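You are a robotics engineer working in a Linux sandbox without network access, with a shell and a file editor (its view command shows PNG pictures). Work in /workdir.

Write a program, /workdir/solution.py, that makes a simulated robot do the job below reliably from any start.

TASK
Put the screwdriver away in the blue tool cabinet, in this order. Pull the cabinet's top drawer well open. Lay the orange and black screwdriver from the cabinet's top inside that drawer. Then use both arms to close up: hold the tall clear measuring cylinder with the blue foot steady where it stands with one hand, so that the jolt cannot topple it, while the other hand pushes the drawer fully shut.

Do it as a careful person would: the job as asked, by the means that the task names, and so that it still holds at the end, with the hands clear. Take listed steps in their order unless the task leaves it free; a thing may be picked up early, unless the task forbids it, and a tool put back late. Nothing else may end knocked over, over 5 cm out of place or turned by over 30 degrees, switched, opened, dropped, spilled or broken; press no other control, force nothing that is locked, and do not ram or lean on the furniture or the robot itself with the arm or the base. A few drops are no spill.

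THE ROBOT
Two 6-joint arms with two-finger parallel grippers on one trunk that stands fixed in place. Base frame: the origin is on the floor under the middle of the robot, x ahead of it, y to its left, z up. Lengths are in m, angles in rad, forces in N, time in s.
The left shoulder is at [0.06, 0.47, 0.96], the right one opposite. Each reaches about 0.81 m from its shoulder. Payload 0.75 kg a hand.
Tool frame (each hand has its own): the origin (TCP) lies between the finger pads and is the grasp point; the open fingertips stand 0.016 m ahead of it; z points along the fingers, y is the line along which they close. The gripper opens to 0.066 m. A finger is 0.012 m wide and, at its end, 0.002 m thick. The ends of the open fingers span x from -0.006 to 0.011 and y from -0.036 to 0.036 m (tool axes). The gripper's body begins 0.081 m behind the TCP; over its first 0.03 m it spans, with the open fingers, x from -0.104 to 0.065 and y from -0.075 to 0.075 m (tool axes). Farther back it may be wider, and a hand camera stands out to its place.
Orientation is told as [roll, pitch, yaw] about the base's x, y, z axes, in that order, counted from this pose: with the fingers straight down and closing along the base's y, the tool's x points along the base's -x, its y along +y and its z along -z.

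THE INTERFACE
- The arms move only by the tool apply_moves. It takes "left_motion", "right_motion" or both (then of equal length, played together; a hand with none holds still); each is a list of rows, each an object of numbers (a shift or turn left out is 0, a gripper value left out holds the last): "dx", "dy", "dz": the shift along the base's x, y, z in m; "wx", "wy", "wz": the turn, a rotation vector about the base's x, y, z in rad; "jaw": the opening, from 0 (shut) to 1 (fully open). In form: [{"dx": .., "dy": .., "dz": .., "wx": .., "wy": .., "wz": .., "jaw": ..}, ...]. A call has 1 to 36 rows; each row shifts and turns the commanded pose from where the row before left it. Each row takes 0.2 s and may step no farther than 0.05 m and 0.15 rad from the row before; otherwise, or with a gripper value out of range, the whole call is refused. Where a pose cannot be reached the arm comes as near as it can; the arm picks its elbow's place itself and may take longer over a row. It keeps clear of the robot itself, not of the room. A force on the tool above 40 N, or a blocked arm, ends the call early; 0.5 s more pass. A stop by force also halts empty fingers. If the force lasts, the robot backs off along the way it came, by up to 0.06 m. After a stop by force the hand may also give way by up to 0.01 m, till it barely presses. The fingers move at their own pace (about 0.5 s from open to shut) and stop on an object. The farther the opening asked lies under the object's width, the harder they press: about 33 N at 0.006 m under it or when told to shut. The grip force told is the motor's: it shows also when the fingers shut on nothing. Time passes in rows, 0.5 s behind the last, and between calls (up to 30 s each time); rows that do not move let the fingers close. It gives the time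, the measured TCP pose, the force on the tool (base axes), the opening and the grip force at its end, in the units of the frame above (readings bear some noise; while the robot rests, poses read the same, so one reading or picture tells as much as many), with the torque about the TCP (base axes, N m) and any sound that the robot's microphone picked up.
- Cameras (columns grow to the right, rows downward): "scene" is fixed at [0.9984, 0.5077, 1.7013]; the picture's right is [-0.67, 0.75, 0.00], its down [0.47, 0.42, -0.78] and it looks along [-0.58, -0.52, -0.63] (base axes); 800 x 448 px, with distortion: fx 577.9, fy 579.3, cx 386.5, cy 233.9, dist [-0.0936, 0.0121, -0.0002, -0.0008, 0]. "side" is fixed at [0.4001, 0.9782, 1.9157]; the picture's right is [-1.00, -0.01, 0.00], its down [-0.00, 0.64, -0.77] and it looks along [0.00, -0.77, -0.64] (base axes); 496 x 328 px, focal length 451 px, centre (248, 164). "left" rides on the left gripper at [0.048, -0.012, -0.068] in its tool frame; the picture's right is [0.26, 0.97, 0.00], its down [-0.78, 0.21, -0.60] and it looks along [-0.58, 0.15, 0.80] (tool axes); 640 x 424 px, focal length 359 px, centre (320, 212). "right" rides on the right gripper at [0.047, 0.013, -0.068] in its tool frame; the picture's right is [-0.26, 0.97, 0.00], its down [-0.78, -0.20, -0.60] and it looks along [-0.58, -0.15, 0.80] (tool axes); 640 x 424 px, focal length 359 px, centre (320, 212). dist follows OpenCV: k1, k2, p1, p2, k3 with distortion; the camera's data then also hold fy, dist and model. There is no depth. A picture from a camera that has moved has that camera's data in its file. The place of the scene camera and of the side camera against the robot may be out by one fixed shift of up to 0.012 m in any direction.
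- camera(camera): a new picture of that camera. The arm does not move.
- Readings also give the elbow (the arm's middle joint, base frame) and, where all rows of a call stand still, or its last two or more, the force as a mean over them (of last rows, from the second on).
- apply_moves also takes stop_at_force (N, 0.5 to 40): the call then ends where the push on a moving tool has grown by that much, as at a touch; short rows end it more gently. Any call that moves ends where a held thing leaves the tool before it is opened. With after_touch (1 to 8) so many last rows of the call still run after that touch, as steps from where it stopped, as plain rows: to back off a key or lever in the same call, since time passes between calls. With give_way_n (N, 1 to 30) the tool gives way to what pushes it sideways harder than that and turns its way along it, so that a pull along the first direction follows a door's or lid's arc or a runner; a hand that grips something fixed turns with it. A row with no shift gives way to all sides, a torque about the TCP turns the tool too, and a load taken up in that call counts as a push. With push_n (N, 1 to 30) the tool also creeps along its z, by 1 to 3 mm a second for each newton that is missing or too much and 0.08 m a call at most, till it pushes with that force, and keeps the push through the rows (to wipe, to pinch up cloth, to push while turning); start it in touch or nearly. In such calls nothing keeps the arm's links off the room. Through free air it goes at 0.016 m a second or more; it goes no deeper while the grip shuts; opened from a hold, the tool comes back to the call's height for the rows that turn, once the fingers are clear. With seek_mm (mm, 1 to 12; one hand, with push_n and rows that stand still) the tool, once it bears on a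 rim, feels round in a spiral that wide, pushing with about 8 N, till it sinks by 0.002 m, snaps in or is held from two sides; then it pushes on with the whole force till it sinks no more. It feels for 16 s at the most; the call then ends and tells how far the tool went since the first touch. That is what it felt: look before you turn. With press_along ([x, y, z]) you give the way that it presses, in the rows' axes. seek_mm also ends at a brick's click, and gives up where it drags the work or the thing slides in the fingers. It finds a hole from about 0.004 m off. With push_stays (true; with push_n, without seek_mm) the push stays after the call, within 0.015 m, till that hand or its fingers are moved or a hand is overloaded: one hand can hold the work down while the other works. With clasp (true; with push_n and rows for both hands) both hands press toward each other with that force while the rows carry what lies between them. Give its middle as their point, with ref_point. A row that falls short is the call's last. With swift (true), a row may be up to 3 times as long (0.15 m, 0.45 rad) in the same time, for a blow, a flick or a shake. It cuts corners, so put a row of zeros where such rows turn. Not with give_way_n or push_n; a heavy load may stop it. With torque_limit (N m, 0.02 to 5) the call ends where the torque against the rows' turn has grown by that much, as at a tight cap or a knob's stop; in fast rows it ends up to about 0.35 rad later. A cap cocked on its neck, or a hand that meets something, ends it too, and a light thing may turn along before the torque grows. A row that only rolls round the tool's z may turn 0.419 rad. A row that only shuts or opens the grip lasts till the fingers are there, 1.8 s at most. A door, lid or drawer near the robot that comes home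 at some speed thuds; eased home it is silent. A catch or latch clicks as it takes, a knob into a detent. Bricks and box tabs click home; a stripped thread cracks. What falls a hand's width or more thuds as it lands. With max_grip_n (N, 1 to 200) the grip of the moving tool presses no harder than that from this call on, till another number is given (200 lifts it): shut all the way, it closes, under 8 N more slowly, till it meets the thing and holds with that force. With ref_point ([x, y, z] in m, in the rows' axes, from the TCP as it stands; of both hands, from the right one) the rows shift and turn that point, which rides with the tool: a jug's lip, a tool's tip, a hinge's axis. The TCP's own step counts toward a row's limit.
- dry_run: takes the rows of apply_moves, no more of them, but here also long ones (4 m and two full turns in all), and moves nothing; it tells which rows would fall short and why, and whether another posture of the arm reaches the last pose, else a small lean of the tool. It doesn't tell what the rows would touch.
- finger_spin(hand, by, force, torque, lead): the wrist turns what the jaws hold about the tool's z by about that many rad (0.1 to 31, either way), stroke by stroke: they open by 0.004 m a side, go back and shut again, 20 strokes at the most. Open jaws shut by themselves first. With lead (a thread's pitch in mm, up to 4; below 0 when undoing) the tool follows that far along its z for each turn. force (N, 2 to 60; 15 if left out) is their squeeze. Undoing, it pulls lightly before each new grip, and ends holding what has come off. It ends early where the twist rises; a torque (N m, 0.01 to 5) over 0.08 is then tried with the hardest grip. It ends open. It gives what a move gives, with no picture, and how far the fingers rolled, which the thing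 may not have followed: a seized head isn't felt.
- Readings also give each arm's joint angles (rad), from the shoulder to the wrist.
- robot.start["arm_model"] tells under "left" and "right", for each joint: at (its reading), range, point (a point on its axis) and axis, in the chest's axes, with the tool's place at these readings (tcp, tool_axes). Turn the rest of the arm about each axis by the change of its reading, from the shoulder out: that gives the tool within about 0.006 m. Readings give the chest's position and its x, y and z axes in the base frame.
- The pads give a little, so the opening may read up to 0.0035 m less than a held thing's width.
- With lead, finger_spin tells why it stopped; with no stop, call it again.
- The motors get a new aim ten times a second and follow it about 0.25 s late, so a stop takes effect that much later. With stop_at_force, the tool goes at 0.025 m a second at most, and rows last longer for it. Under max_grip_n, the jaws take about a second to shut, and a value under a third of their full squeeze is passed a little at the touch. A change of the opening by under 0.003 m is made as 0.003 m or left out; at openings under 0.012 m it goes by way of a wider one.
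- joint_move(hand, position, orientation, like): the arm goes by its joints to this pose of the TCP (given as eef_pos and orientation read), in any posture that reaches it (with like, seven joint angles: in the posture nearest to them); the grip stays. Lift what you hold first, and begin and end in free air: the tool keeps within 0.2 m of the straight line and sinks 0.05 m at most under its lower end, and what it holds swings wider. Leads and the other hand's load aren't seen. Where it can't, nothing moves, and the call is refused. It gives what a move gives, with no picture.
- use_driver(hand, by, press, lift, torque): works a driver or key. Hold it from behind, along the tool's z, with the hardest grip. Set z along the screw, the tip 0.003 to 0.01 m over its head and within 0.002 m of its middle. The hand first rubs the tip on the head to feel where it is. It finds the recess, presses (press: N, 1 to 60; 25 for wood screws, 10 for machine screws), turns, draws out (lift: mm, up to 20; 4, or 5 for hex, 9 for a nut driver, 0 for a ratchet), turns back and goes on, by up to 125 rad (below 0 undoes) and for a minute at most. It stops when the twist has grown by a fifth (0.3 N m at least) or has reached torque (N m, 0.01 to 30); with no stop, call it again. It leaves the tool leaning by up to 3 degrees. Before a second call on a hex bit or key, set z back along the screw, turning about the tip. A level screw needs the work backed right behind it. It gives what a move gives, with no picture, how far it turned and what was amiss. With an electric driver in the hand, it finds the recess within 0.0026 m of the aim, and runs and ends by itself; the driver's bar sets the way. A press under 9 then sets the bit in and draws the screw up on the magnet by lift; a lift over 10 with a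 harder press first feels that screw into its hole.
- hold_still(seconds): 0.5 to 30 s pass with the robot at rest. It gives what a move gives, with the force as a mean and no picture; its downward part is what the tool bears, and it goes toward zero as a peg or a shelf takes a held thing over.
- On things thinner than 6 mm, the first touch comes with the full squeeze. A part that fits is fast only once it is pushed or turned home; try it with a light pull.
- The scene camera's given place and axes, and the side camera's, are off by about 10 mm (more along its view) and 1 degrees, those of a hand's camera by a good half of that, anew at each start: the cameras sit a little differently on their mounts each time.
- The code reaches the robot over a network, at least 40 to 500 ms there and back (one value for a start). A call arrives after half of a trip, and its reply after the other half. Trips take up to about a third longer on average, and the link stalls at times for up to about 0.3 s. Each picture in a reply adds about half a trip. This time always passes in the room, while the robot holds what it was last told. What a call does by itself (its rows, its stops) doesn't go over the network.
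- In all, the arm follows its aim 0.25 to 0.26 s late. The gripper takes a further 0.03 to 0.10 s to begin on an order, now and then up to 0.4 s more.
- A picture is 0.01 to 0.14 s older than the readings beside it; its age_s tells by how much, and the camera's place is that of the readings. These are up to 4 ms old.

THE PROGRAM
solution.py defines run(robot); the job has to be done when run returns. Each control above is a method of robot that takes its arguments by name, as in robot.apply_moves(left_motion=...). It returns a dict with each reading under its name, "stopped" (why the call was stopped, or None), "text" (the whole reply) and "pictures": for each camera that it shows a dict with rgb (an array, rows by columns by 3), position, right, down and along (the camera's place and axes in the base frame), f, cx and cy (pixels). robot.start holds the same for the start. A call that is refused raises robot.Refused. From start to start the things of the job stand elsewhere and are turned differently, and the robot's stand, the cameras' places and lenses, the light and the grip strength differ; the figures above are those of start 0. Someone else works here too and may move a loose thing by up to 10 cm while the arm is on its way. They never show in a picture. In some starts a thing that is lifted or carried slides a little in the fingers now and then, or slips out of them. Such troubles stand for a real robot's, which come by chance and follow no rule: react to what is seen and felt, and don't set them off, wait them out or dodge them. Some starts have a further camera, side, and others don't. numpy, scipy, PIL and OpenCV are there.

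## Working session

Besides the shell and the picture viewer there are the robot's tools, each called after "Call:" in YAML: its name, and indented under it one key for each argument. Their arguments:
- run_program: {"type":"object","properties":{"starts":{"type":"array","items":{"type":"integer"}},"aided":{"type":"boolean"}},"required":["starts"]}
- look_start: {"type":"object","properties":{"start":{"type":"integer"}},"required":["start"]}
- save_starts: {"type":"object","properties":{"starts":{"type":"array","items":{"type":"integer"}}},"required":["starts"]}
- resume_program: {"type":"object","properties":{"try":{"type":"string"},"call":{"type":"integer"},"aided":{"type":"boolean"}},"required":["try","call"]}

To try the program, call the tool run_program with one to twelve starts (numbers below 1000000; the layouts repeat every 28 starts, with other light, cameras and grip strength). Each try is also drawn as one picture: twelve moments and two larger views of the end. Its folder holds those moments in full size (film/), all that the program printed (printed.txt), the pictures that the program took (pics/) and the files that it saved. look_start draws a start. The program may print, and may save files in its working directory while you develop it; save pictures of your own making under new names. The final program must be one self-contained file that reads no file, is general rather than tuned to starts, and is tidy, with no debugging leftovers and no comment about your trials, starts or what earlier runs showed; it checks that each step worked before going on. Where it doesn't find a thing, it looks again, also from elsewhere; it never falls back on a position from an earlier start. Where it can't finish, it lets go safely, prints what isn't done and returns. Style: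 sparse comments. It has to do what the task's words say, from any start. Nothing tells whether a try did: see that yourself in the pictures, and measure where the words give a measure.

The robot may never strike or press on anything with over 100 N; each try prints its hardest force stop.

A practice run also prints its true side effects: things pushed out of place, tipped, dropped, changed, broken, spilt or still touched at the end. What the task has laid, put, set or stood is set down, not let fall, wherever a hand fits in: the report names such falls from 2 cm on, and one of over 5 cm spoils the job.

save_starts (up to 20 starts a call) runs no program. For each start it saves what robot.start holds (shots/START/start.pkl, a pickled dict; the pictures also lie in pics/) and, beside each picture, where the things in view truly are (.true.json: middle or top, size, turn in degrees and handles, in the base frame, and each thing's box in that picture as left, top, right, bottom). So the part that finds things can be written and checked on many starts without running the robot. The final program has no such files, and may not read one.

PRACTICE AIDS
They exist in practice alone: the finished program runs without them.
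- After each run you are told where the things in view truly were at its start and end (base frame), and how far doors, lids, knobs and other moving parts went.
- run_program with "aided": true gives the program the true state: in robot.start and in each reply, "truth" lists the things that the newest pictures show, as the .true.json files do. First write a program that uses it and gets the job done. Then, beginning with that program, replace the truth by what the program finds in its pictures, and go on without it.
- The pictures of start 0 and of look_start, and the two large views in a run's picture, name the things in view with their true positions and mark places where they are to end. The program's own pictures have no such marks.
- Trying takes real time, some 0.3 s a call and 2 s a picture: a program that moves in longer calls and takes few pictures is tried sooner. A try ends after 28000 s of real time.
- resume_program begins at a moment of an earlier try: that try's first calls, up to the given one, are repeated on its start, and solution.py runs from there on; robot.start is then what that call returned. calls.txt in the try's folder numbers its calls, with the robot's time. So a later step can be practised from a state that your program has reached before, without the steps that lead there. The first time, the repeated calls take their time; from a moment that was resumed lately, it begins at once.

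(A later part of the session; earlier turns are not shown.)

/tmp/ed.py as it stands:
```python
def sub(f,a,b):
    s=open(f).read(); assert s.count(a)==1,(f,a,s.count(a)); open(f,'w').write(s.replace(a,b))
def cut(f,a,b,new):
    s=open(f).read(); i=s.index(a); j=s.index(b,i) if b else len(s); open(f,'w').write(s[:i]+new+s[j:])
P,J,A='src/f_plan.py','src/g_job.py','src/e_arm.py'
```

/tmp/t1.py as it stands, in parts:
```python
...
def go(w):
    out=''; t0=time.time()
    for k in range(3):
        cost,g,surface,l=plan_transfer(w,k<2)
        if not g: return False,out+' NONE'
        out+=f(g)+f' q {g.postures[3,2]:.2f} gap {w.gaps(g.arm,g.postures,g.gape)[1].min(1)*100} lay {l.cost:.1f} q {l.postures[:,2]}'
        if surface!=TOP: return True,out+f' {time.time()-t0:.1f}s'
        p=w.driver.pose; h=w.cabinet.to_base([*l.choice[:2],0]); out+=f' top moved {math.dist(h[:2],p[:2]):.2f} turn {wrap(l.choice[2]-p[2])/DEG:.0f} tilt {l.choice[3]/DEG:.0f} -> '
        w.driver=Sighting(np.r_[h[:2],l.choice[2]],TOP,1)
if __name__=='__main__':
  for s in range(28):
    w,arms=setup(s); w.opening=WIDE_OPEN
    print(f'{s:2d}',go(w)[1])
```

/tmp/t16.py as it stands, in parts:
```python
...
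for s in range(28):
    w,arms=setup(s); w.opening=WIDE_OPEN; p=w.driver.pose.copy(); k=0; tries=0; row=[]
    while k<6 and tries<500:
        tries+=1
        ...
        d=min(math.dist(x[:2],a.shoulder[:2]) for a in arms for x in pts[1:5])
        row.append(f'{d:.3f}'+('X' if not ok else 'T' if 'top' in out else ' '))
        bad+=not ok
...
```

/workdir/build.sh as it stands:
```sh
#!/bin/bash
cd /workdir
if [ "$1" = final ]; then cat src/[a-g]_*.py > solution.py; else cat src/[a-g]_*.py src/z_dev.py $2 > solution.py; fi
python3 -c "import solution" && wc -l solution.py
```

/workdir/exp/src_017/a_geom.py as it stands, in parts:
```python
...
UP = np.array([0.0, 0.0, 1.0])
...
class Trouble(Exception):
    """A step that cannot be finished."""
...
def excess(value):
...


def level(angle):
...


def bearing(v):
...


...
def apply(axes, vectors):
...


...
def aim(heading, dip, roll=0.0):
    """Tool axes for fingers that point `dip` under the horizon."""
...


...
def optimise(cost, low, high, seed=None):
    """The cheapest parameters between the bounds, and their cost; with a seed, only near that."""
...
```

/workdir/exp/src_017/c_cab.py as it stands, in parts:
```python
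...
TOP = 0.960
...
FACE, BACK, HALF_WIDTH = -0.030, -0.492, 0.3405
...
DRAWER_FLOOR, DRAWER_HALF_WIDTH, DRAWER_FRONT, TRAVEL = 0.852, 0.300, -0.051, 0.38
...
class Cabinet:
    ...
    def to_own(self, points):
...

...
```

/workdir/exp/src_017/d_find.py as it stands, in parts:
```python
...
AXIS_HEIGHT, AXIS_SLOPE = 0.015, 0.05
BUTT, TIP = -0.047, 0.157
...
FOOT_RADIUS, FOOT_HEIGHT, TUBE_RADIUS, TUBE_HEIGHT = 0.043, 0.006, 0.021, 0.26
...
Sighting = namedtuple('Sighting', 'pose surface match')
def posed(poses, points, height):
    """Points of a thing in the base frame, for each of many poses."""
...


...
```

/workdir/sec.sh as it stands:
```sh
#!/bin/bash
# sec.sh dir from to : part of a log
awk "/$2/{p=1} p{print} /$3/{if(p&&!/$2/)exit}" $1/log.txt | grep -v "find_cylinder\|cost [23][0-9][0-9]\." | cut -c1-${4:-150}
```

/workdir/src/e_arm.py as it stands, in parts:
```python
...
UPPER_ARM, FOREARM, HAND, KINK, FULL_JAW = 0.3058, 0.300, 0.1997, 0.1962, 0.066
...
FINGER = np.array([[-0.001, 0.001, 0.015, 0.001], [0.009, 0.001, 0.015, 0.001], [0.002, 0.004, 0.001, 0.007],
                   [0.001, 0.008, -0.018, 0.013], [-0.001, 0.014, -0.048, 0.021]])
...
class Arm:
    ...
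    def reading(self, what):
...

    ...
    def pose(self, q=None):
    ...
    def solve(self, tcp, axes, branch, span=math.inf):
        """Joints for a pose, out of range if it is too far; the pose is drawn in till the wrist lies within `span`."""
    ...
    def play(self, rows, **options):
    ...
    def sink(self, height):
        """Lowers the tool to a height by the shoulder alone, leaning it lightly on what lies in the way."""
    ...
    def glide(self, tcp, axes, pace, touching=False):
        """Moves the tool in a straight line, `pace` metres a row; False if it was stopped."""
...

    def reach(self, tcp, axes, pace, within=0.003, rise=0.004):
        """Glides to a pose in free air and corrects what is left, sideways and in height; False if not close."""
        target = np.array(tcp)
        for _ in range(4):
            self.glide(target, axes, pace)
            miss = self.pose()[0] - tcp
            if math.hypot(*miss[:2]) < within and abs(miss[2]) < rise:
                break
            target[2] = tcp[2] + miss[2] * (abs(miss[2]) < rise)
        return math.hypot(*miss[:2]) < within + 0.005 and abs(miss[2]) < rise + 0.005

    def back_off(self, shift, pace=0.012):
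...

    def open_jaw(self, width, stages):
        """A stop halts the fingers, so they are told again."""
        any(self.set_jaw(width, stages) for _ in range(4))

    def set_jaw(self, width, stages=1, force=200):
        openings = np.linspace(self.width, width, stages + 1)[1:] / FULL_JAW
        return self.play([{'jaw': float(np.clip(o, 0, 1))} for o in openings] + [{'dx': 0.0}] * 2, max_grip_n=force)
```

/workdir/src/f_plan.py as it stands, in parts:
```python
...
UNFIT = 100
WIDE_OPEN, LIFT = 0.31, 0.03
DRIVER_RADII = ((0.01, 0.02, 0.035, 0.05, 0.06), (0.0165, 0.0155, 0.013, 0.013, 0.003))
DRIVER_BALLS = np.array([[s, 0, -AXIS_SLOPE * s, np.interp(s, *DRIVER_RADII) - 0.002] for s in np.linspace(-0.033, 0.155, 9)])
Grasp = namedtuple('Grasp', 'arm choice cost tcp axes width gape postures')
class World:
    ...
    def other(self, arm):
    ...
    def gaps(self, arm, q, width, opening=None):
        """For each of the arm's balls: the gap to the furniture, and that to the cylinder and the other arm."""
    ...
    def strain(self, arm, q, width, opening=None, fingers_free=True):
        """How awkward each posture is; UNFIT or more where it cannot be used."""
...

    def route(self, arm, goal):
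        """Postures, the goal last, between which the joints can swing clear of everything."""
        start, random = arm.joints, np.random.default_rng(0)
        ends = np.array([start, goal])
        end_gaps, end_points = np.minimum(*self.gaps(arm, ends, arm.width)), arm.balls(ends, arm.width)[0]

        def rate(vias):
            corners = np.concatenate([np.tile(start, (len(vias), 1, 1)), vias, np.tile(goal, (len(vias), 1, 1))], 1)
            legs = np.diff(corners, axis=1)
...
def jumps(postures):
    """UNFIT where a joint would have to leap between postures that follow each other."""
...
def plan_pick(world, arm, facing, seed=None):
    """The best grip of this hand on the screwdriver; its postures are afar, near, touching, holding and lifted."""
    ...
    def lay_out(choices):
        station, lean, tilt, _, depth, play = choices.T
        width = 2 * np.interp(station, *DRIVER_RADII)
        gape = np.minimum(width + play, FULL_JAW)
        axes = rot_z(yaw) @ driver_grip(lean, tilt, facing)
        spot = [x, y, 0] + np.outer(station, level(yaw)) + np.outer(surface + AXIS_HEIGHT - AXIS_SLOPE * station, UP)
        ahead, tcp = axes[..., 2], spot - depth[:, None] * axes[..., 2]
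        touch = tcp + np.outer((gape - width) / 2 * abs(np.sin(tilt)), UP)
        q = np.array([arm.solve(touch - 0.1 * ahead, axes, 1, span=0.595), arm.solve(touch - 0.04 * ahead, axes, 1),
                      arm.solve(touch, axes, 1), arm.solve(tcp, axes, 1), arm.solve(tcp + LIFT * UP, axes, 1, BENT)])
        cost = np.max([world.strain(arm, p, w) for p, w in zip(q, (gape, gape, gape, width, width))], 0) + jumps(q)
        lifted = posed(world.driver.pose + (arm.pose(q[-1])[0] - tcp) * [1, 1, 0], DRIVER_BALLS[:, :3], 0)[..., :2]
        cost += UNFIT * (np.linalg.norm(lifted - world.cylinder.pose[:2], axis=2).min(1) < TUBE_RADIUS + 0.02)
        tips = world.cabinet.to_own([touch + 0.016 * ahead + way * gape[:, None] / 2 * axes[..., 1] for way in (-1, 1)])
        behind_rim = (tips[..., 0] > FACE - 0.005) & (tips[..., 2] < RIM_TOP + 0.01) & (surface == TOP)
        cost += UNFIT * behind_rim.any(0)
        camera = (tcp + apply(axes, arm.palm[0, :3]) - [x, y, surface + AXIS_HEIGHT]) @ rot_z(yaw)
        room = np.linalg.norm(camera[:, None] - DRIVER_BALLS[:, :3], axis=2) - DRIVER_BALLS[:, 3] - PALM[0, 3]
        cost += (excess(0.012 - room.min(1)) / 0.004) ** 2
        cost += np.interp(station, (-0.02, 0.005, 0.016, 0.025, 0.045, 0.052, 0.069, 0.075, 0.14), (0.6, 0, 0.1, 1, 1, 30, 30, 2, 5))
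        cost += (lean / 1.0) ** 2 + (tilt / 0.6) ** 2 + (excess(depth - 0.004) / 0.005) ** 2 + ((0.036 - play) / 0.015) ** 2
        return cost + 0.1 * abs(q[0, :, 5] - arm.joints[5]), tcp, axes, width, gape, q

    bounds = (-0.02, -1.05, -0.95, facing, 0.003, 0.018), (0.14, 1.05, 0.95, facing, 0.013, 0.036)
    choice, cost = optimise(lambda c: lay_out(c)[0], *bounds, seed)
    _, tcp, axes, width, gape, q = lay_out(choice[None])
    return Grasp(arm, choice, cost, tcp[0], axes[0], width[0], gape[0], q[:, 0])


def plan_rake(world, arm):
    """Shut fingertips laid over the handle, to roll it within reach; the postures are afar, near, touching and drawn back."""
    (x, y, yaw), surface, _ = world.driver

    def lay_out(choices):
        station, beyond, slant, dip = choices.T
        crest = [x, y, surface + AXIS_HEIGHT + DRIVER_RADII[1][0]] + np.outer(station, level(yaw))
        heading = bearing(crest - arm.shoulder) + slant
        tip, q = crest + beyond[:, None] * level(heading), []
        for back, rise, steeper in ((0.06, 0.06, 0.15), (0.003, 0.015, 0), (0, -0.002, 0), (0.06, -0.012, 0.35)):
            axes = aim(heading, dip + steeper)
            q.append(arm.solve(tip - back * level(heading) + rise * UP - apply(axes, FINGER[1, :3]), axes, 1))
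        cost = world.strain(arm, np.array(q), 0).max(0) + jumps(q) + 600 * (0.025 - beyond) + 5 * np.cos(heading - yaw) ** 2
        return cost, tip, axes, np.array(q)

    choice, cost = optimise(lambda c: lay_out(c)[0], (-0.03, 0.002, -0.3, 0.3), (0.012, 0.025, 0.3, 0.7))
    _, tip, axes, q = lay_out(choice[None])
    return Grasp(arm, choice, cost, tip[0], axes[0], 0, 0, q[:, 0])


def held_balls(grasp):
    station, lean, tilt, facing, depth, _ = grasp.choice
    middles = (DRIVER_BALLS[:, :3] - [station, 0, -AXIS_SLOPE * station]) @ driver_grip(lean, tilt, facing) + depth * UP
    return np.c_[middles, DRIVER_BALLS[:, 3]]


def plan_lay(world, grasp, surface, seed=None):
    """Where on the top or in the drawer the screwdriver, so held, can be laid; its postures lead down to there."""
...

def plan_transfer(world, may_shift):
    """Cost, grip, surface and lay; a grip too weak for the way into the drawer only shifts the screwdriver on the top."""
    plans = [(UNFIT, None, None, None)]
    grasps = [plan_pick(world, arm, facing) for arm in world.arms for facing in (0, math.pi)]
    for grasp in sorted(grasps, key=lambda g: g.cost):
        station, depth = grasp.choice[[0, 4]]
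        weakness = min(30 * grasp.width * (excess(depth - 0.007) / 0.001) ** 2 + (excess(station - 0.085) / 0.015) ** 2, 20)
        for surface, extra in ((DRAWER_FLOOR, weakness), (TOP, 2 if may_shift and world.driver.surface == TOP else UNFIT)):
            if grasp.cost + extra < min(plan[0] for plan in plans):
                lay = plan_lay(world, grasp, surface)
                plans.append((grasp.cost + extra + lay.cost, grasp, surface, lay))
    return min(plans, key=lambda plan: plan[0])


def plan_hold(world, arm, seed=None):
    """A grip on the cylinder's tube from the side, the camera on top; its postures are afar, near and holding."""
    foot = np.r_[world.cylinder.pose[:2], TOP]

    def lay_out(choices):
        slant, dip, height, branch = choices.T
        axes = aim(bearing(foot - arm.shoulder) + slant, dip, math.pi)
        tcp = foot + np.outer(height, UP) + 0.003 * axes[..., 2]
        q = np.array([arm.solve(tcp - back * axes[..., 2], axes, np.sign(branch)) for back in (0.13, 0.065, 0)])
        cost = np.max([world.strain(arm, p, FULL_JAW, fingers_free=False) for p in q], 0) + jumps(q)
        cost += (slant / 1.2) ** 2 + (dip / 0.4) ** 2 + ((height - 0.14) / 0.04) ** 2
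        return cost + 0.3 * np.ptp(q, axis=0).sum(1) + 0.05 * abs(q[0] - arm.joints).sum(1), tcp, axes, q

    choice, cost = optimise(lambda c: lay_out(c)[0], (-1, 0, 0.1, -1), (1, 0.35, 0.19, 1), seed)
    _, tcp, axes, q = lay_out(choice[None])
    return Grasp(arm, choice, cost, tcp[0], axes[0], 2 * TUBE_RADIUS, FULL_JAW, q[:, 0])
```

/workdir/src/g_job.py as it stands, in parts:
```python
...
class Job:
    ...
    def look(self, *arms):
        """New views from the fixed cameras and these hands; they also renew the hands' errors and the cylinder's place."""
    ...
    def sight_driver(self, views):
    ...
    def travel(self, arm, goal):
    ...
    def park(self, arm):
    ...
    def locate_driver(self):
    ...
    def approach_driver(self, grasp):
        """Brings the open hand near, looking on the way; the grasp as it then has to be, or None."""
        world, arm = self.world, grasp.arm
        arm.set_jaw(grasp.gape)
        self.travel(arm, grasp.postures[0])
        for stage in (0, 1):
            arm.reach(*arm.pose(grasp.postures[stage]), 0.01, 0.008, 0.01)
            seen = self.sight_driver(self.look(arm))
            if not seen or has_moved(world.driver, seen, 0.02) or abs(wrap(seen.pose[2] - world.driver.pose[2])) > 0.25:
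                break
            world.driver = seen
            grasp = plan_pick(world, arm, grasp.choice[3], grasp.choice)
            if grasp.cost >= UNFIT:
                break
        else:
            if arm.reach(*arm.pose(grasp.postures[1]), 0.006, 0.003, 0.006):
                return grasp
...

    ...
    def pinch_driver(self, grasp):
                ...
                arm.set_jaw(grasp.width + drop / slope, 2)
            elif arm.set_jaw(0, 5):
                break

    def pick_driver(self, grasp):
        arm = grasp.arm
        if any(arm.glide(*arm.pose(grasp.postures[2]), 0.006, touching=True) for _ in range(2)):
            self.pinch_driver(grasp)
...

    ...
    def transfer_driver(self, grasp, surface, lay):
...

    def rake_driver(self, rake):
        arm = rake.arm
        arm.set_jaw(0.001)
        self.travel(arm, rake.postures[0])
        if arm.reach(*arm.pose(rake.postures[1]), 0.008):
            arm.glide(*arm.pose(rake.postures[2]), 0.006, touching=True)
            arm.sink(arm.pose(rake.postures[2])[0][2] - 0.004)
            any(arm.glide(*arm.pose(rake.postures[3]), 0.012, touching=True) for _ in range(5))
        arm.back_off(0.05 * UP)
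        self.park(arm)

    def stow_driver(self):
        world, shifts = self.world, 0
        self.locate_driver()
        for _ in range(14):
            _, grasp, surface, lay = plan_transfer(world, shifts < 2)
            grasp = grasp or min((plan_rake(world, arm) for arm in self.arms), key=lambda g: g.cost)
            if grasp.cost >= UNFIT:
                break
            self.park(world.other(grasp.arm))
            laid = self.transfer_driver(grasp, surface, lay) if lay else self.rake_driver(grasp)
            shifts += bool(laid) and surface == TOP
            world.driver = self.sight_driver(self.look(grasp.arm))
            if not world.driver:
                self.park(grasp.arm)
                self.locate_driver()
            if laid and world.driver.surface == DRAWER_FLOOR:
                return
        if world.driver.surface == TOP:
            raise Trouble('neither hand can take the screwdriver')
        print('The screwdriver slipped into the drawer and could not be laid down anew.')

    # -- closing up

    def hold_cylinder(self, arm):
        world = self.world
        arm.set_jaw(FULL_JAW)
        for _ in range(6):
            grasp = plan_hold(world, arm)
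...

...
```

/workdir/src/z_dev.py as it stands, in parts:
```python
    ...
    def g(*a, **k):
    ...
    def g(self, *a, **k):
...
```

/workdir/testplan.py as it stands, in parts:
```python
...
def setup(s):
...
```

View /workdir/runs/018_start166/film.png

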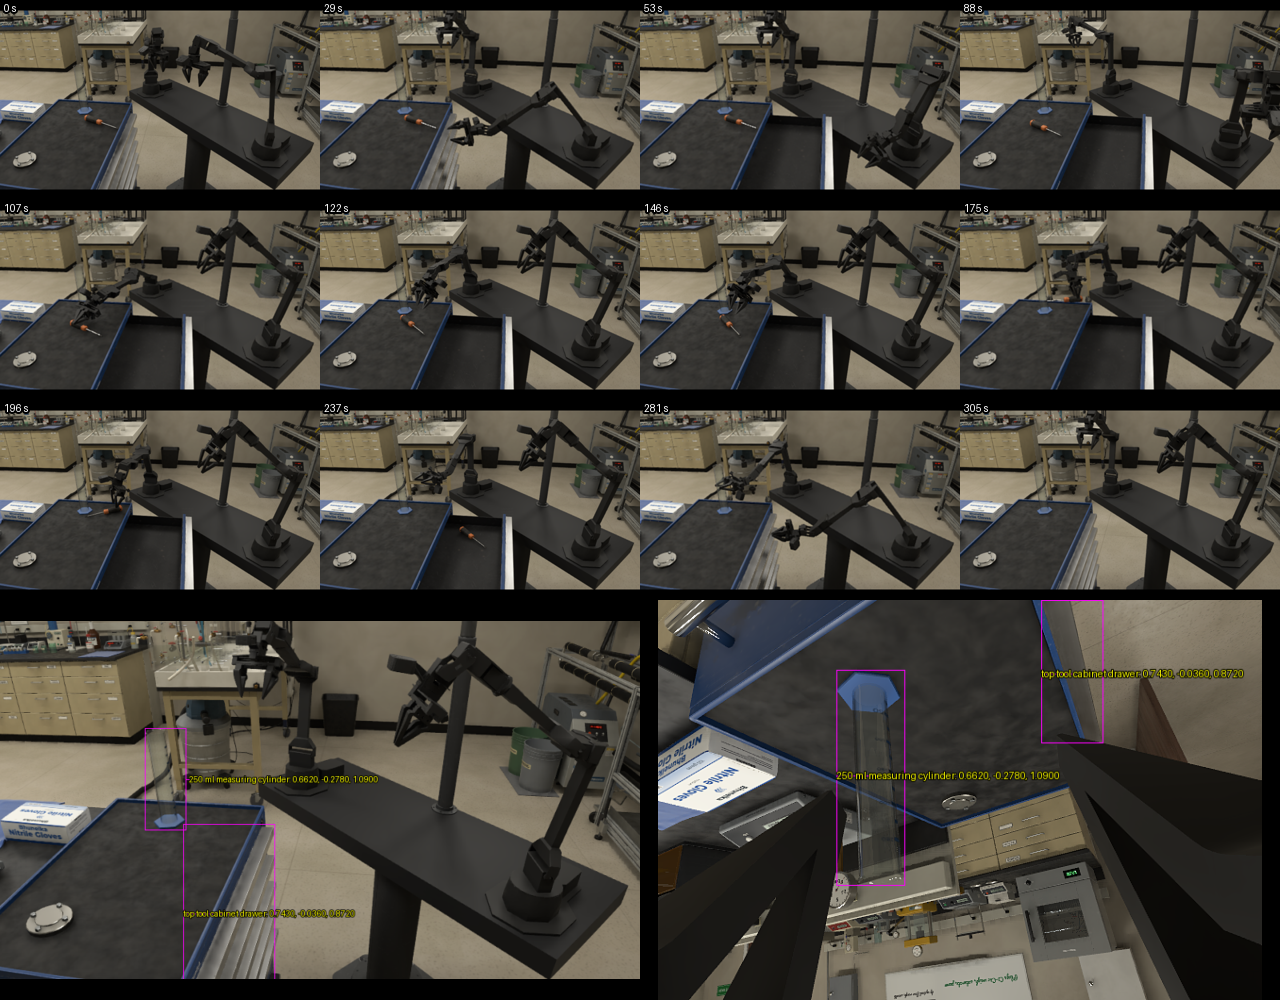

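```bash
cd /workdir; for d in runs/01[5-8]_*; do awk -v d=$d '/>> pick_driver/{p=1} /<< pick_driver/{p=0} p&&/ apply /{t=$0; sub(/.* t */,"",t); split(t,a," "); if(match($0,/ w 0\.00[0-9]* [0-9.]*/)&&!s){print d, a[1]-last, substr($0,RSTART,RLENGTH), prev; s=1} last=a[1]; match($0,/ w [0-9.]* /); prev=substr($0,RSTART,RLENGTH)} /<< pick_driver/{s=0}' $d/log.txt; done; ./sec.sh runs/016_start152 '>> pick_driver' '<< pick_driver' 120
```

```text
runs/015_start136 3  w 0.005 33.5  w 0.0375 
runs/015_start149 2.2  w 0.005 23.7  w 0.0406 
runs/015_start150 3.5  w 0.005 33.5  w 0.0408 
runs/015_start152 2.2  w 0.0051 28.0  w 0.0403 
runs/015_start154 2.6  w 0.0051 33.1  w 0.0413 
runs/016_start170 2.4  w 0.0052 23.7  w 0.0227 
runs/018_start166 6.9  w 0.006 4.7  w 0.0199 
>> pick_driver
 51 t  65.8 apply r n 8 [0.6364, -0.1458, 0.9889] F [-24.3, -16.7, -0.9] w 0.066 0.0 
        miss [-1.7  1.8  2. ] deg 0.6 touch q [ 0.68  0.88  0.58 -0.61  1.22 -1.39]
 52 t  67.2 apply r n 4 [0.6375, -0.1449, 0.9884] F [-6.8, -2.2, 9.5] w 0.066 0.1 
        sink from 13.0 to 13.8
 53 t  69.8 apply r n 7 [0.6373, -0.1446, 0.9806] F [-14.8, -11.9, 2.1] w 0.0319 28.1 
 54 t  72.2 apply r n 5 [0.5816, -0.1891, 1.0115] F [-10.4, -9.4, -5.4] w 0.0 20.1 STOP stopped in row 5 (right hand): t
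        carry miss [-1.5  0.5 -5.2] dq [0.002 0.004 0.006 0.002 0.001 0.006] q [ 0.68  0.53  1.14 -0.66  1.07 -1.27]
 55 t  75.0 apply r n 6 [0.5819, -0.1895, 1.0118] F [3.2, 2.6, 2.4] w 0.0658 0.0 
 56 t  76.8 apply r n 6 [0.5679, -0.1841, 1.0531] F [1.1, 0.3, -7.8] w 0.0658 0.0 
        miss [-0.6  1.5 -2.2] deg 0.1  q [ 0.7   0.49  1.07 -0.64  1.18 -1.32]
 57 t  77.8 apply r n 2 [0.5682, -0.1831, 1.0741] F [-16.5, -14.4, -7.5] w 0.0658 0.0 
        miss [0.3 1.2 1.5] deg 0.1  q [ 0.7   0.5   0.98 -0.62  1.24 -1.38]
<< pick_driver False
```

```bash
cd /workdir; for d in runs/01[1-7]_*; do grep -h "<< approach_driver [lr]\|<< pick_driver\|<< lay_driver" $d/log.txt | sed 's/<< approach_driver //; s/ tcp.*//; s/<< pick_driver/ P/; s/<< lay_driver/ L/' | tr '\n' ' ' | sed "s|^|${d:5} |"; echo; done | grep False | cut -c1-330; grep -n "find_driver\|<< " runs/016_start152/log.txt | sed -n 3,20p | cut -c1-120; grep -h "STOP" runs/016_start152/log.txt | cut -c80-260
```

```text
011_start14 right cost 6.9 [ 0.122  0.583 -0.68   0.835  0.006  0.034]  P False right cost 7.0 [ 0.121  0.587 -0.702  0.967  0.006  0.035]  P False right cost 6.8 [ 0.118  0.593 -0.694  0.95   0.006  0.035]  P True  L True 
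011_start2 right cost 2.8 [ 0.024  0.454 -0.697  0.596  0.008  0.032]  P True  L False right cost 0.2 [ 0.008  0.379 -0.123  0.471  0.003  0.035]  P True  L True 
012_start115 right cost 1.6 [-0.016 -0.638  0.21   3.142  0.005  0.036]  P False right cost 1.6 [-0.02  -0.628  0.208  3.142  0.005  0.034]  P True  L True 
013_start136 right cost 8.4 [ 0.115  0.855 -0.007  3.142  0.011  0.034]  P False right cost 8.3 [ 0.112  0.858 -0.009  3.142  0.011  0.034]  P True  L True right cost 6.5 [0.137 0.669 0.032 0.    0.006 0.036]  P True  L True right cost 0.5 [0.005 0.469 0.293 0.    0.004 0.036]  P True  L True 
015_start152 right cost 4.0 [ 0.075  0.046 -0.79   0.     0.005  0.036]  P False right cost 4.0 [ 0.075  0.035 -0.791  0.     0.005  0.035]  P False right cost 4.0 [ 0.075  0.015 -0.787  0.     0.004  0.036]  P True  L True 
016_start152 right cost 2.3 [ 0.016  0.589 -0.514  0.     0.008  0.036]  P False right cost 2.2 [ 0.044  0.595 -0.406  0.     0.006  0.035]  P True  L True 
016_start169 right cost 0.0 [ 0.005 -0.003  0.017  0.     0.004  0.036]  P False right cost 0.5 [ 0.005 -0.054  0.315  0.     0.006  0.035]  P True  L True 
49:    find_driver [ 0.653 -0.156] yaw 130.7 z 0.96 m 1.41
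58:    find_driver [ 0.653 -0.159] yaw 129.3 z 0.96 m 2.32
63:    find_driver [ 0.654 -0.157] yaw 130.4 z 0.96 m 2.32
68:<< approach_driver right cost 2.3 [ 0.016  0.589 -0.514  0.     0.008  0.036] tcp [ 0.639 -0.144  0.98 ]
83:<< pick_driver False
86:    find_driver [ 0.616 -0.192] yaw 125.0 z 0.96 m 2.63
94:    find_driver [ 0.615 -0.194] yaw 123.9 z 0.96 m 2.35
98:    find_driver [ 0.615 -0.193] yaw 124.4 z 0.96 m 2.19
101:<< approach_driver right cost 2.2 [ 0.044  0.595 -0.406  0.     0.006  0.035] tcp [ 0.587 -0.155  0.978]
111:<< pick_driver True
130:<< lay_driver True
132:    find_driver [0.372 0.07 ] yaw 173.3 z 0.852 m 2.85
166:<< hold_cylinder None
203:<< push_drawer None
210:<< release_cylinder None
211:<< close_up None
0.1 STOP stopped in row 5 (right hand): the held thing left the tool; the commanded pose is now the measured onegrep: runs/014_start136/log.txt: No such file or directory
```

```bash
cd /workdir; cat > /tmp/t20.py <<'E'
import re,glob,sys
rows=[]
for d in sorted(glob.glob('/workdir/runs/0[1-9][0-9]_*')):
    try: log=open(d+'/log.txt').read()
    except: continue
    for part in log.split('<< approach_driver ')[1:]:
        m=re.match(r'(\w+) cost ([\d.]+) \[([^\]]*)\]',part)
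        if not m or '>> pick_driver' not in part: continue
        c=[float(x) for x in m[3].split()]
        body=part.split('>> approach')[0].split('>> close_up')[0]
        w=[(float(a),float(b)) for a,b in re.findall(r' w ([\d.]+) ([\d.]+)',body)]
        held=[x for x in w if x[1]>15]
        rows.append((c[0]>.06,c[4],f"{d[14:]:13s} c{float(m[2]):4.1f} s{c[0]*1000:4.0f} lean{c[1]*57.3:4.0f} tilt{c[2]*57.3:4.0f} d{c[4]*1000:3.0f} w {held[0] if held else ''}..{held[-1] if held else ''} "+('ok' if '<< lay_driver True' in body else 'LOST' if 'left the tool' in body else 'nogrip')))
rows.sort()
for r in rows:
    if r[0] or r[1]>=.005 or 'ok' not in r[2]: print(r[2])
print(len(rows))
E
python3 /tmp/t20.py
```

```text
016_start169  c 0.0 s   5 lean  -0 tilt   1 d  4 w (0.0382, 33.1)..(0.0393, 32.8) nogrip
010_start0    c 0.9 s -20 lean -21 tilt  -2 d  5 w (0.0314, 33.2)..(0.0314, 33.1) ok
012_start115  c 1.6 s -16 lean -37 tilt  12 d  5 w (0.0386, 31.8)..(0.0386, 31.8) nogrip
012_start115  c 1.6 s -20 lean -36 tilt  12 d  5 w (0.0384, 31.7)..(0.033, 33.1) ok
012_start127  c 0.5 s   5 lean -36 tilt   3 d  5 w (0.0325, 19.3)..(0.0325, 19.7) ok
013_start127  c 0.5 s   5 lean -37 tilt   3 d  5 w (0.0316, 20.1)..(0.0316, 20.1) ok
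016_start171  c 1.8 s -20 lean -38 tilt  11 d  5 w (0.0376, 32.2)..(0.0334, 32.1) ok
017_start183  c 0.5 s   5 lean -37 tilt   3 d  5 w (0.0315, 28.9)..(0.0313, 28.0) ok
017_start190  c 0.9 s   6 lean   6 tilt -17 d  5 w (0.032, 24.9)..(0.0314, 23.0) ok
017_start193  c 0.8 s -14 lean -12 tilt  -5 d  5 w (0.0318, 25.9)..(0.0314, 24.1) ok
013_start115  c 1.9 s -20 lean -38 tilt  10 d  6 w (0.0379, 32.0)..(0.033, 33.5) ok
016_start152  c 2.2 s  44 lean  34 tilt -23 d  6 w (0.0257, 27.8)..(0.0253, 25.9) ok
016_start169  c 0.5 s   5 lean  -3 tilt  18 d  6 w (0.033, 32.2)..(0.0326, 31.6) ok
016_start172  c 1.1 s  16 lean  42 tilt   5 d  6 w (0.0321, 21.7)..(0.0321, 22.0) ok
016_start174  c 1.0 s  15 lean  42 tilt  -4 d  6 w (0.0312, 32.5)..(0.0312, 32.2) ok
017_start185  c 2.1 s -20 lean -32 tilt -29 d  6 w (0.033, 32.2)..(0.033, 32.7) ok
011_start16   c 1.1 s   8 lean -26 tilt  16 d  7 w (0.0331, 32.1)..(0.0331, 32.1) ok
016_start175  c 1.1 s   4 lean -30 tilt -11 d  7 w (0.0315, 29.4)..(0.0315, 29.5) ok
011_start2    c 2.8 s  24 lean  26 tilt -40 d  8 w (0.0289, 26.5)..(0.0, 21.4) LOST
012_start124  c 1.9 s   5 lean  21 tilt -29 d  8 w (0.0335, 28.1)..(0.0335, 28.3) ok
016_start152  c 2.3 s  16 lean  34 tilt -29 d  8 w (0.0319, 28.1)..(0.0, 20.1) LOST
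011_start10   c 3.4 s   8 lean  -1 tilt -43 d  9 w (0.0332, 28.3)..(0.0328, 26.7) ok
011_start26   c 2.9 s  15 lean   6 tilt -42 d  9 w (0.0328, 32.8)..(0.0328, 32.7) ok
018_start166  c 6.1 s -12 lean   0 tilt -50 d 12 w (0.0307, 33.3)..(0.0297, 29.7) ok
012_start122  c 4.4 s  75 lean -16 tilt -45 d  4 w (0.005, 33.2)..(0.005, 33.6) ok
013_start142  c 3.6 s  75 lean  13 tilt -40 d  4 w (0.005, 33.2)..(0.005, 33.3) ok
015_start150  c 4.4 s  75 lean -16 tilt -45 d  4 w (0.005, 33.5)..(0.005, 33.0) ok
015_start152  c 4.0 s  75 lean   1 tilt -45 d  4 w (0.0051, 28.0)..(0.0051, 28.5) ok
015_start154  c 3.8 s  75 lean  33 tilt -38 d  4 w (0.0051, 33.1)..(0.0051, 33.5) ok
012_start114  c 3.6 s  75 lean   6 tilt -41 d  5 w (0.0049, 27.2)..(0.0053, 26.7) ok
015_start152  c 4.0 s  75 lean   2 tilt -45 d  5 w (0.0, 21.5)..(0.0, 21.5) nogrip
015_start152  c 4.0 s  75 lean   3 tilt -45 d  5 w (0.0, 21.7)..(0.0, 21.7) nogrip
016_start170  c 4.7 s  75 lean  14 tilt -46 d  5 w (0.0052, 23.7)..(0.005, 23.7) ok
011_start14   c 6.8 s 118 lean  34 tilt -40 d  6 w (0.005, 32.8)..(0.005, 32.8) ok
011_start14   c 6.9 s 122 lean  33 tilt -39 d  6 w (0.0, 25.6)..(0.0, 25.6) nogrip
011_start14   c 7.0 s 121 lean  34 tilt -40 d  6 w .. nogrip
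013_start136  c 6.5 s 137 lean  38 tilt   2 d  6 w (0.005, 32.9)..(0.0051, 32.8) ok
011_start9    c 4.6 s  75 lean   8 tilt  41 d  8 w (0.0048, 33.3)..(0.0048, 33.0) ok
012_start136  c 3.4 s  75 lean  37 tilt  -1 d  8 w (0.0051, 32.7)..(0.0051, 33.1) ok
015_start149  c 4.6 s  75 lean   9 tilt  41 d  8 w (0.005, 23.7)..(0.005, 24.3) ok
018_start166  c 6.4 s  75 lean -26 tilt -48 d  8 w .. nogrip
015_start136  c 4.6 s  75 lean  41 tilt  22 d  9 w (0.005, 33.5)..(0.0048, 32.4) ok
013_start136  c 8.3 s 112 lean  49 tilt  -1 d 11 w (0.0051, 33.1)..(0.0051, 33.4) ok
013_start136  c 8.4 s 115 lean  49 tilt  -0 d 11 w (0.005, 32.7)..(0.005, 32.7) nogrip
56
```

```bash
cd /workdir; python3 - <<'E'
exec(open('/tmp/ed.py').read())
cut(A,"    def open_jaw(self, width, stages):",None,'''    def set_jaw(self, width, stages=1, force=200):
        """Opens or shuts the fingers, leaving out narrow stages, at which they would go to and fro; False if stopped."""
        widths = [w for w in np.linspace(self.width, width, stages + 1)[1:-1] if w > 0.013] + [width]
        return self.play([{'jaw': float(min(w / FULL_JAW, 1))} for w in widths] + [{'dx': 0.0}] * 2, max_grip_n=force)

    def open_jaw(self, width, stages=1):
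        for _ in range(4):
            if self.set_jaw(width, stages):
                break
''')
sub(J,"            elif arm.set_jaw(0, 5):\n","            elif arm.set_jaw(0, 5) and arm.reading('grip_force') > 10:\n")
sub(J,"        arm.set_jaw(grasp.gape)\n","        arm.open_jaw(grasp.gape)\n")
sub(J,"        arm.set_jaw(FULL_JAW)\n","        arm.open_jaw(FULL_JAW)\n")
sub(P,"""        cost += (lean / 1.0) ** 2 + (tilt / 0.6) ** 2 + (excess(depth - 0.004) / 0.005) ** 2 + ((0.036 - play) / 0.015) ** 2
""","""        cost += (excess(depth - 0.004) / 0.005) ** 2 + (width > 0.01) * np.minimum(excess(depth - 0.006) / 0.001, 2.5) ** 2
        cost += lean ** 2 + (tilt / 0.6) ** 2 + ((0.036 - play) / 0.015) ** 2
""")
sub(P,"""        lifted = posed(world.driver.pose + (arm.pose(q[-1])[0] - tcp) * [1, 1, 0], DRIVER_BALLS[:, :3], 0)[..., :2]
        cost += UNFIT * (np.linalg.norm(lifted - world.cylinder.pose[:2], axis=2).min(1) < TUBE_RADIUS + 0.02)
""","""        cost += UNFIT * (world.driver_room(arm.pose(q[-1])[0] - tcp)[0] < TUBE_RADIUS + 0.02)
""")
sub(P,"""    def route(self, arm, goal):""",'''    def driver_room(self, shifts):
        """How far the screwdriver, so shifted, is from the cylinder's axis and from the cabinet's face."""
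        points = posed(self.driver.pose + shifts * [1, 1, 0], DRIVER_BALLS[:, :3], 0)
        return (np.linalg.norm(points[..., :2] - self.cylinder.pose[:2], axis=2).min(1),
                FACE - self.cabinet.to_own(points)[..., 0].max(1))

    def route(self, arm, goal):''')
cut(P,"def plan_rake(world, arm):","def held_balls(grasp):",'''def plan_rake(world, arm):
    """Shut fingertips laid over the handle to roll it nearer; the postures are afar, near, touching and drawn back."""
    (x, y, yaw), surface, _ = world.driver

    def lay_out(choices):
        station, beyond, slant, dip, stroke = choices.T
        crest = [x, y, surface + AXIS_HEIGHT + HANDLE_RADIUS] + np.outer(station, level(yaw))
        heading = bearing(crest - arm.shoulder) + slant
        ahead, q = level(heading), []
        tip = crest + beyond[:, None] * ahead
        for back, rise, steeper in ((0.06, 0.06, 0.15), (0.003, 0.015, 0), (0, -0.002, 0), (stroke[:, None], -0.012, 6 * stroke)):
            axes = aim(heading, dip + steeper)
            q.append(arm.solve(tip - back * ahead + rise * UP - apply(axes, FINGER[1, :3]), axes, 1))
        to_cylinder, to_face = world.driver_room(-stroke[:, None] * ahead)
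        cost = world.strain(arm, np.array(q), 0).max(0) + jumps(q) + UNFIT * ((to_cylinder < FOOT_RADIUS + 0.02) | (to_face < 0.03))
        cost += 500 * (0.025 - beyond) + 100 * (0.06 - stroke) + 6 * np.cos(heading - yaw) ** 2
        return cost, tip, axes, np.array(q)

    choice, cost = optimise(lambda c: lay_out(c)[0], (-0.03, 0.002, -0.3, 0.3, 0.025), (0.012, 0.025, 0.3, 0.7, 0.06))
    _, tip, axes, q = lay_out(choice[None])
    return Grasp(arm, choice, cost, tip[0], axes[0], 0, 0, q[:, 0])


''')
sub(P,"DRIVER_RADII = ((0.01, 0.02, 0.035, 0.05, 0.06), (0.0165, 0.0155,","HANDLE_RADIUS = 0.0165\nDRIVER_RADII = ((0.01, 0.02, 0.035, 0.05, 0.06), (HANDLE_RADIUS, 0.0155,")
cut(P,"def plan_transfer(world, may_shift):","def plan_hold",'''def plan_transfer(world, may_shift):
    """Cost, grip, surface and lay. Where no grip is firm, the screwdriver is first raked (no lay) or shifted on the top."""
    rakes = [plan_rake(world, arm) for arm in world.arms]
    plans = [(UNFIT, None, None, None)] + [(rake.cost + (5 if may_shift else 40), rake, TOP, None) for rake in rakes]
    grasps = [plan_pick(world, arm, facing) for arm in world.arms for facing in (0, math.pi)]
    for grasp in sorted(grasps, key=lambda g: g.cost):
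        station, depth = grasp.choice[[0, 4]]
        weakness = min(30 * grasp.width * (excess(depth - 0.007) / 0.001) ** 2 + (excess(station - 0.085) / 0.015) ** 2, 20)
        for surface, extra in ((DRAWER_FLOOR, weakness), (TOP, 2 if may_shift and world.driver.surface == TOP else UNFIT)):
            if grasp.cost + extra < min(plan[0] for plan in plans):
                lay = plan_lay(world, grasp, surface)
                plans.append((grasp.cost + extra + lay.cost, grasp, surface, lay))
    return min(plans, key=lambda plan: plan[0])


''')
cut(J,"    def rake_driver(self, rake):","    # -- closing up",'''    def rake_driver(self, rake):
        arm = rake.arm
        near, touching, drawn = (arm.pose(q) for q in rake.postures[1:])
        arm.set_jaw(0)
        self.travel(arm, rake.postures[0])
        if arm.reach(*near, 0.008):
            arm.glide(*touching, 0.006, touching=True)
            arm.sink(touching[0][2] - 0.004)
            arm.press_on(*drawn, 0.012)
        arm.back_off(0.05 * UP)
        self.park(arm)
        return True

    def stow_driver(self):
        world, shifts = self.world, 0
        self.locate_driver()
        for _ in range(14):
            _, grasp, surface, lay = plan_transfer(world, shifts < 3)
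            if not grasp:
                break
            self.park(world.other(grasp.arm))
            done = self.transfer_driver(grasp, surface, lay) if lay else self.rake_driver(grasp)
            shifts += done and surface == TOP
            world.driver = self.sight_driver(self.look(grasp.arm))
            if not world.driver:
                self.park(grasp.arm)
                self.locate_driver()
            if done and surface == world.driver.surface == DRAWER_FLOOR:
                return
        if world.driver.surface == TOP:
            raise Trouble('neither hand can take the screwdriver')
        print('The screwdriver slipped into the drawer and could not be laid down anew.')

''')
sub(J,"        if any(arm.glide(*arm.pose(grasp.postures[2]), 0.006, touching=True) for _ in range(2)):","        if arm.press_on(*arm.pose(grasp.postures[2]), 0.006):")
sub(A,"    def reach(self, tcp, axes, pace, within",'''    def press_on(self, tcp, axes, pace):
        """Glides to a pose in touch with something, anew if the joints' friction sets off a stop."""
        return any(self.glide(tcp, axes, pace, touching=True) for _ in range(3))

    def reach(self, tcp, axes, pace, within''')
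sub('/tmp/t1.py',"""        if not g: return False,out+' NONE'
""","""        if not g: return False,out+' NONE'
        if l is None:
            p=w.driver.pose; n=level(p[2]+math.pi/2); d=-g.choice[4]*.85*(g.axes[:,2]@n)/math.hypot(*g.axes[:2,2])*n
            out+=f' RAKE {cost:.1f} {g.choice[[1,4]]*1000} ->'; w.driver=Sighting(p+d*[1,1,0],TOP,1); continue
""")
sub('/tmp/t1.py',"    for k in range(3):\n        cost,g,surface,l=plan_transfer(w,k<2)","    for k in range(6):\n        cost,g,surface,l=plan_transfer(w,k<3)")
sub('/tmp/t1.py',"f' q {g.postures[3,2]:.2f} gap {w.gaps(g.arm,g.postures,g.gape)[1].min(1)*100} lay {l.cost:.1f} q {l.postures[:,2]}'","f' q {g.postures[3,2]:.2f} lay {l.cost:.1f}'")
sub('/tmp/t1.py',"    w,arms=setup(s); w.opening=WIDE_OPEN\n    print","    w,arms=setup(s); w.opening=WIDE_OPEN\n    print")
sub('/tmp/t1.py',"-> '\n        w.driver=Sighting(np.r_[h[:2],l.choice[2]],TOP,1)\n","-> '\n        w.driver=Sighting(np.r_[h[:2],l.choice[2]],TOP,1)\n    return False,out\n")
sub('/tmp/t16.py',"('X' if not ok else 'T' if 'top' in out else ' ')","('X' if not ok else '')+'R'*out.count('RAKE')+'T'*out.count('top')")
E
(python3 /tmp/t1.py | cut -c1-150 > /tmp/t1.out &) ; timeout 570 python3 /tmp/t16.py; cat /tmp/t1.out | awk '$3>1.0 || /RAKE/'
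```

```text
0 0.595 | 0.547 0.657 0.542 0.687 0.518 0.546
1 0.436 | 0.498 0.529 0.476 0.496 0.460 0.501
2 0.695 | 0.714 0.647 0.615 0.631 0.597 0.767
3 0.671 | 0.768XRRRRRR 0.739 0.705 0.765X 0.681 0.624
4 0.667 | 0.646 0.733 0.727 0.646 0.577 0.763
5 0.592 | 0.685 0.655 0.678 0.650 0.561 0.570
6 0.662 | 0.737 0.669 0.741 0.669 0.746 0.590
7 0.638 | 0.548 0.733 0.698 0.588 0.653T 0.697
8 0.632 | 0.591 0.550 0.572 0.674 0.564 0.656
9 0.709 | 0.743 0.692T 0.740 0.696 0.787T 0.719
10 0.682 | 0.776RRT 0.743RR 0.753T 0.633 0.755RR 0.730R
11 0.642 | 0.572 0.714 0.584 0.590 0.589 0.558
12 0.661 | 0.705R 0.727R 0.581 0.606 0.620 0.710
13 0.605 | 0.664 0.666 0.662 0.523 0.565 0.580
14 0.746 | 0.800T 0.676 0.785T 0.672 0.754 0.795T
15 0.641 | 0.586 0.670 0.698 0.713 0.674 0.572
16 0.620 | 0.667 0.682 0.653 0.660 0.676 0.618
17 0.647 | 0.658 0.654 0.646 0.622 0.637 0.655
18 0.564 | 0.471 0.565 0.608 0.612 0.607 0.611
19 0.571 | 0.510 0.639 0.593 0.640 0.585 0.545
20 0.513 | 0.560 0.545 0.569 0.596 0.540 0.542
21 0.598 | 0.649 0.597 0.534 0.511 0.673 0.646
22 0.582 | 0.648 0.680 0.620 0.619 0.639 0.642
23 0.566 | 0.584 0.549 0.652 0.507 0.509 0.594
24 0.721 | 0.661 0.717 0.776 0.743 0.648 0.791T
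25 0.536 | 0.464 0.617 0.583 0.624 0.462 0.624
26 0.697 | 0.763R 0.754 0.701 0.761X 0.770R 0.790X
27 0.555 | 0.574 0.617 0.607 0.614 0.612 0.564
168 4 9
 2 r  3.7 s 0.075 a   7 b -40 f 3 d  4.9 q 0.78 lay 1.2 3.3s
 3 r  2.1 s -0.020 a -38 b  14 f 3 d  4.8 q 0.68 lay 0.2 2.5s
 4 r  1.3 s 0.014 a  42 b   4 f 3 d  5.7 q 0.68 lay 0.4 2.8s
 6 r  1.1 s 0.016 a  38 b -14 f 0 d  4.4 q 0.75 lay 0.2 2.2s
 7 r  1.3 s -0.003 a -28 b -10 f 0 d  6.1 q 0.66 lay 0.2 2.3s
 9 l  4.6 s 0.075 a   8 b  41 f 3 d  7.9 q 0.67 lay 0.2 2.8s
10 r  4.6 s 0.075 a -23 b -44 f 0 d  6.3 q 0.66 lay 0.3 2.8s
12 r  3.1 s 0.075 a   6 b -32 f 0 d  4.6 q 0.80 lay 1.1 3.2s
14 r  4.2 s 0.075 a  33 b -39 f 0 d  4.5 q 0.67 lay 0.7 2.0s
22 r  1.1 s 0.010 a   9 b -17 f 0 d  5.5 q 0.71 lay 0.3 1.7s
24 r  3.5 s 0.075 a  38 b  -2 f 3 d  8.1 q 0.67 lay 0.6 1.3s
26 r  4.0 s 0.075 a  -4 b -44 f 0 d  4.6 q 0.73 lay 1.6 1.9s
```

```bash
cd /workdir; ./build.sh; cat > /tmp/t21.py <<'E'
import sys; sys.path.insert(0,'/tmp'); sys.path.insert(0,'/workdir')
from t1 import *
r=np.random.default_rng(0)
for s in range(28):
    w,arms=setup(s); w.opening=WIDE_OPEN; p=w.driver.pose.copy(); k=0; tries=0
    while k<6 and tries<500:
        tries+=1
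        q=p+np.r_[r.uniform(.05,.1)*level(r.uniform(0,6.3))[:2],r.normal()*.05]
        pts=np.r_[q[:2],0]+np.linspace(BUTT,TIP,10)[:,None]*level(q[2]); o=w.cabinet.to_own(pts)
        if o[:,0].max()>FACE-.02 or abs(o[:,1]).max()>.31 or np.linalg.norm(pts[:,:2]-w.cylinder.pose[:2],axis=1).min()<.065: continue
        k+=1; w.driver=Sighting(q,TOP,1)
        if (s,k) in ((3,1),(3,4),(26,4),(26,6)):
            g=plan_rake(w,arms[1])
            print(s,k,q,'own',o[[0,-1],:2].ravel(),'dist',[f'{math.dist(x[:2],a.shoulder[:2]):.3f}' for a in arms for x in pts[[0,4,-1]]],'room',w.driver_room(np.zeros((1,3))),'\n  rake',f'{g.cost:.1f}',g.choice,g.postures[:,2],w.strain(arms[1],g.postures,0))
E
python3 /tmp/t21.py
```

```text
1555 solution.py
3 1 [ 0.72 -0.03  0.76] own [-0.09 -0.04 -0.09 -0.24] dist ['0.817', '0.831', '0.862', '0.745', '0.835', '0.947'] room (array([0.29]), array([0.06])) 
  rake 8.1 [-0.03  0.03 -0.04  0.36  0.06] [0.77 0.45 0.46 0.56] [0.09 1.21 2.39 0.66]
3 4 [ 0.69 -0.    0.76] own [-0.05 -0.04 -0.06 -0.25] dist ['0.784', '0.799', '0.832', '0.742', '0.832', '0.945'] room (array([0.32]), array([0.02])) 
  rake 107.6 [-0.03  0.03 -0.3   0.3   0.06] [0.77 0.46 0.47 0.61] [0.09 1.41 2.61 0.43]
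26 4 [ 0.73 -0.11  2.04] own [-0.26  0.08 -0.06  0.01] dist ['0.935', '0.851', '0.748', '0.762', '0.763', '0.780'] room (array([0.16]), array([0.03])) 
  rake 102.3 [ 0.01  0.03 -0.02  0.37  0.06] [0.76 0.45 0.46 0.55] [1.33 1.02 2.29 1.47]
26 6 [ 0.76 -0.1   2.02] own [-0.26  0.05 -0.07 -0.02] dist ['0.943', '0.861', '0.761', '0.790', '0.793', '0.811'] room (array([0.18]), array([0.04])) 
  rake 119.8 [-0.    0.    0.    0.32  0.04] [0.79 0.45 0.46 0.62] [  2.66   1.28 106.06   1.99]
```

```bash
cd /workdir; python3 - <<'E'
exec(open('/tmp/ed.py').read())
sub(P,'"""How far the screwdriver, so shifted, is from the cylinder\'s axis and from the cabinet\'s face."""','"""How far the screwdriver, so shifted, is from the cylinder\'s axis, and its handle from the cabinet\'s face."""')
sub(P,"FACE - self.cabinet.to_own(points)[..., 0].max(1))","FACE - self.cabinet.to_own(points[:, :4])[..., 0].max(1))")
sub(P,"        cost += np.interp(station, (-0.02, 0.005, 0.016, 0.025, 0.045, 0.052, 0.069, 0.075, 0.14), (0.6, 0, 0.1, 1, 1, 30, 30, 2, 5))\n","        cost += np.interp(station, *STATION_COSTS)\n")
sub(P,"DRIVER_BALLS = ","STATION_COSTS = ((-0.032, -0.02, 0.005, 0.014, 0.025, 0.045, 0.052, 0.069, 0.075, 0.14), (3, 0.6, 0, 0.1, 1.3, 1, 30, 30, 2, 5))\nDRIVER_BALLS = ")
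sub(P,"bounds = (-0.02, -1.05,","bounds = (-0.032, -1.05,")
E
sed -i 's/            g=plan_rake(w,arms\[1\])/            print(s,k,go(w)); continue/' /tmp/t21.py; python3 /tmp/t21.py; ./build.sh
```

```text
3 1 (True, ' RAKE 13.1 [25. 60.] -> RAKE 13.3 [25. 60.] -> RAKE 13.4 [25. 60.] ->r 14.6 s -0.030 a -56 b  -6 f 0 d 10.3 q 0.47 lay 1.6 4.0s')
3 4 (False, ' NONE')
26 4 (True, ' RAKE 7.3 [25. 60.] -> RAKE 5.6 [25. 60.] ->r  3.3 s 0.075 a  -3 b -34 f 0 d  4.8 q 0.79 lay 1.6 4.5s')
26 6 (False, ' NONE')
1556 solution.py
```

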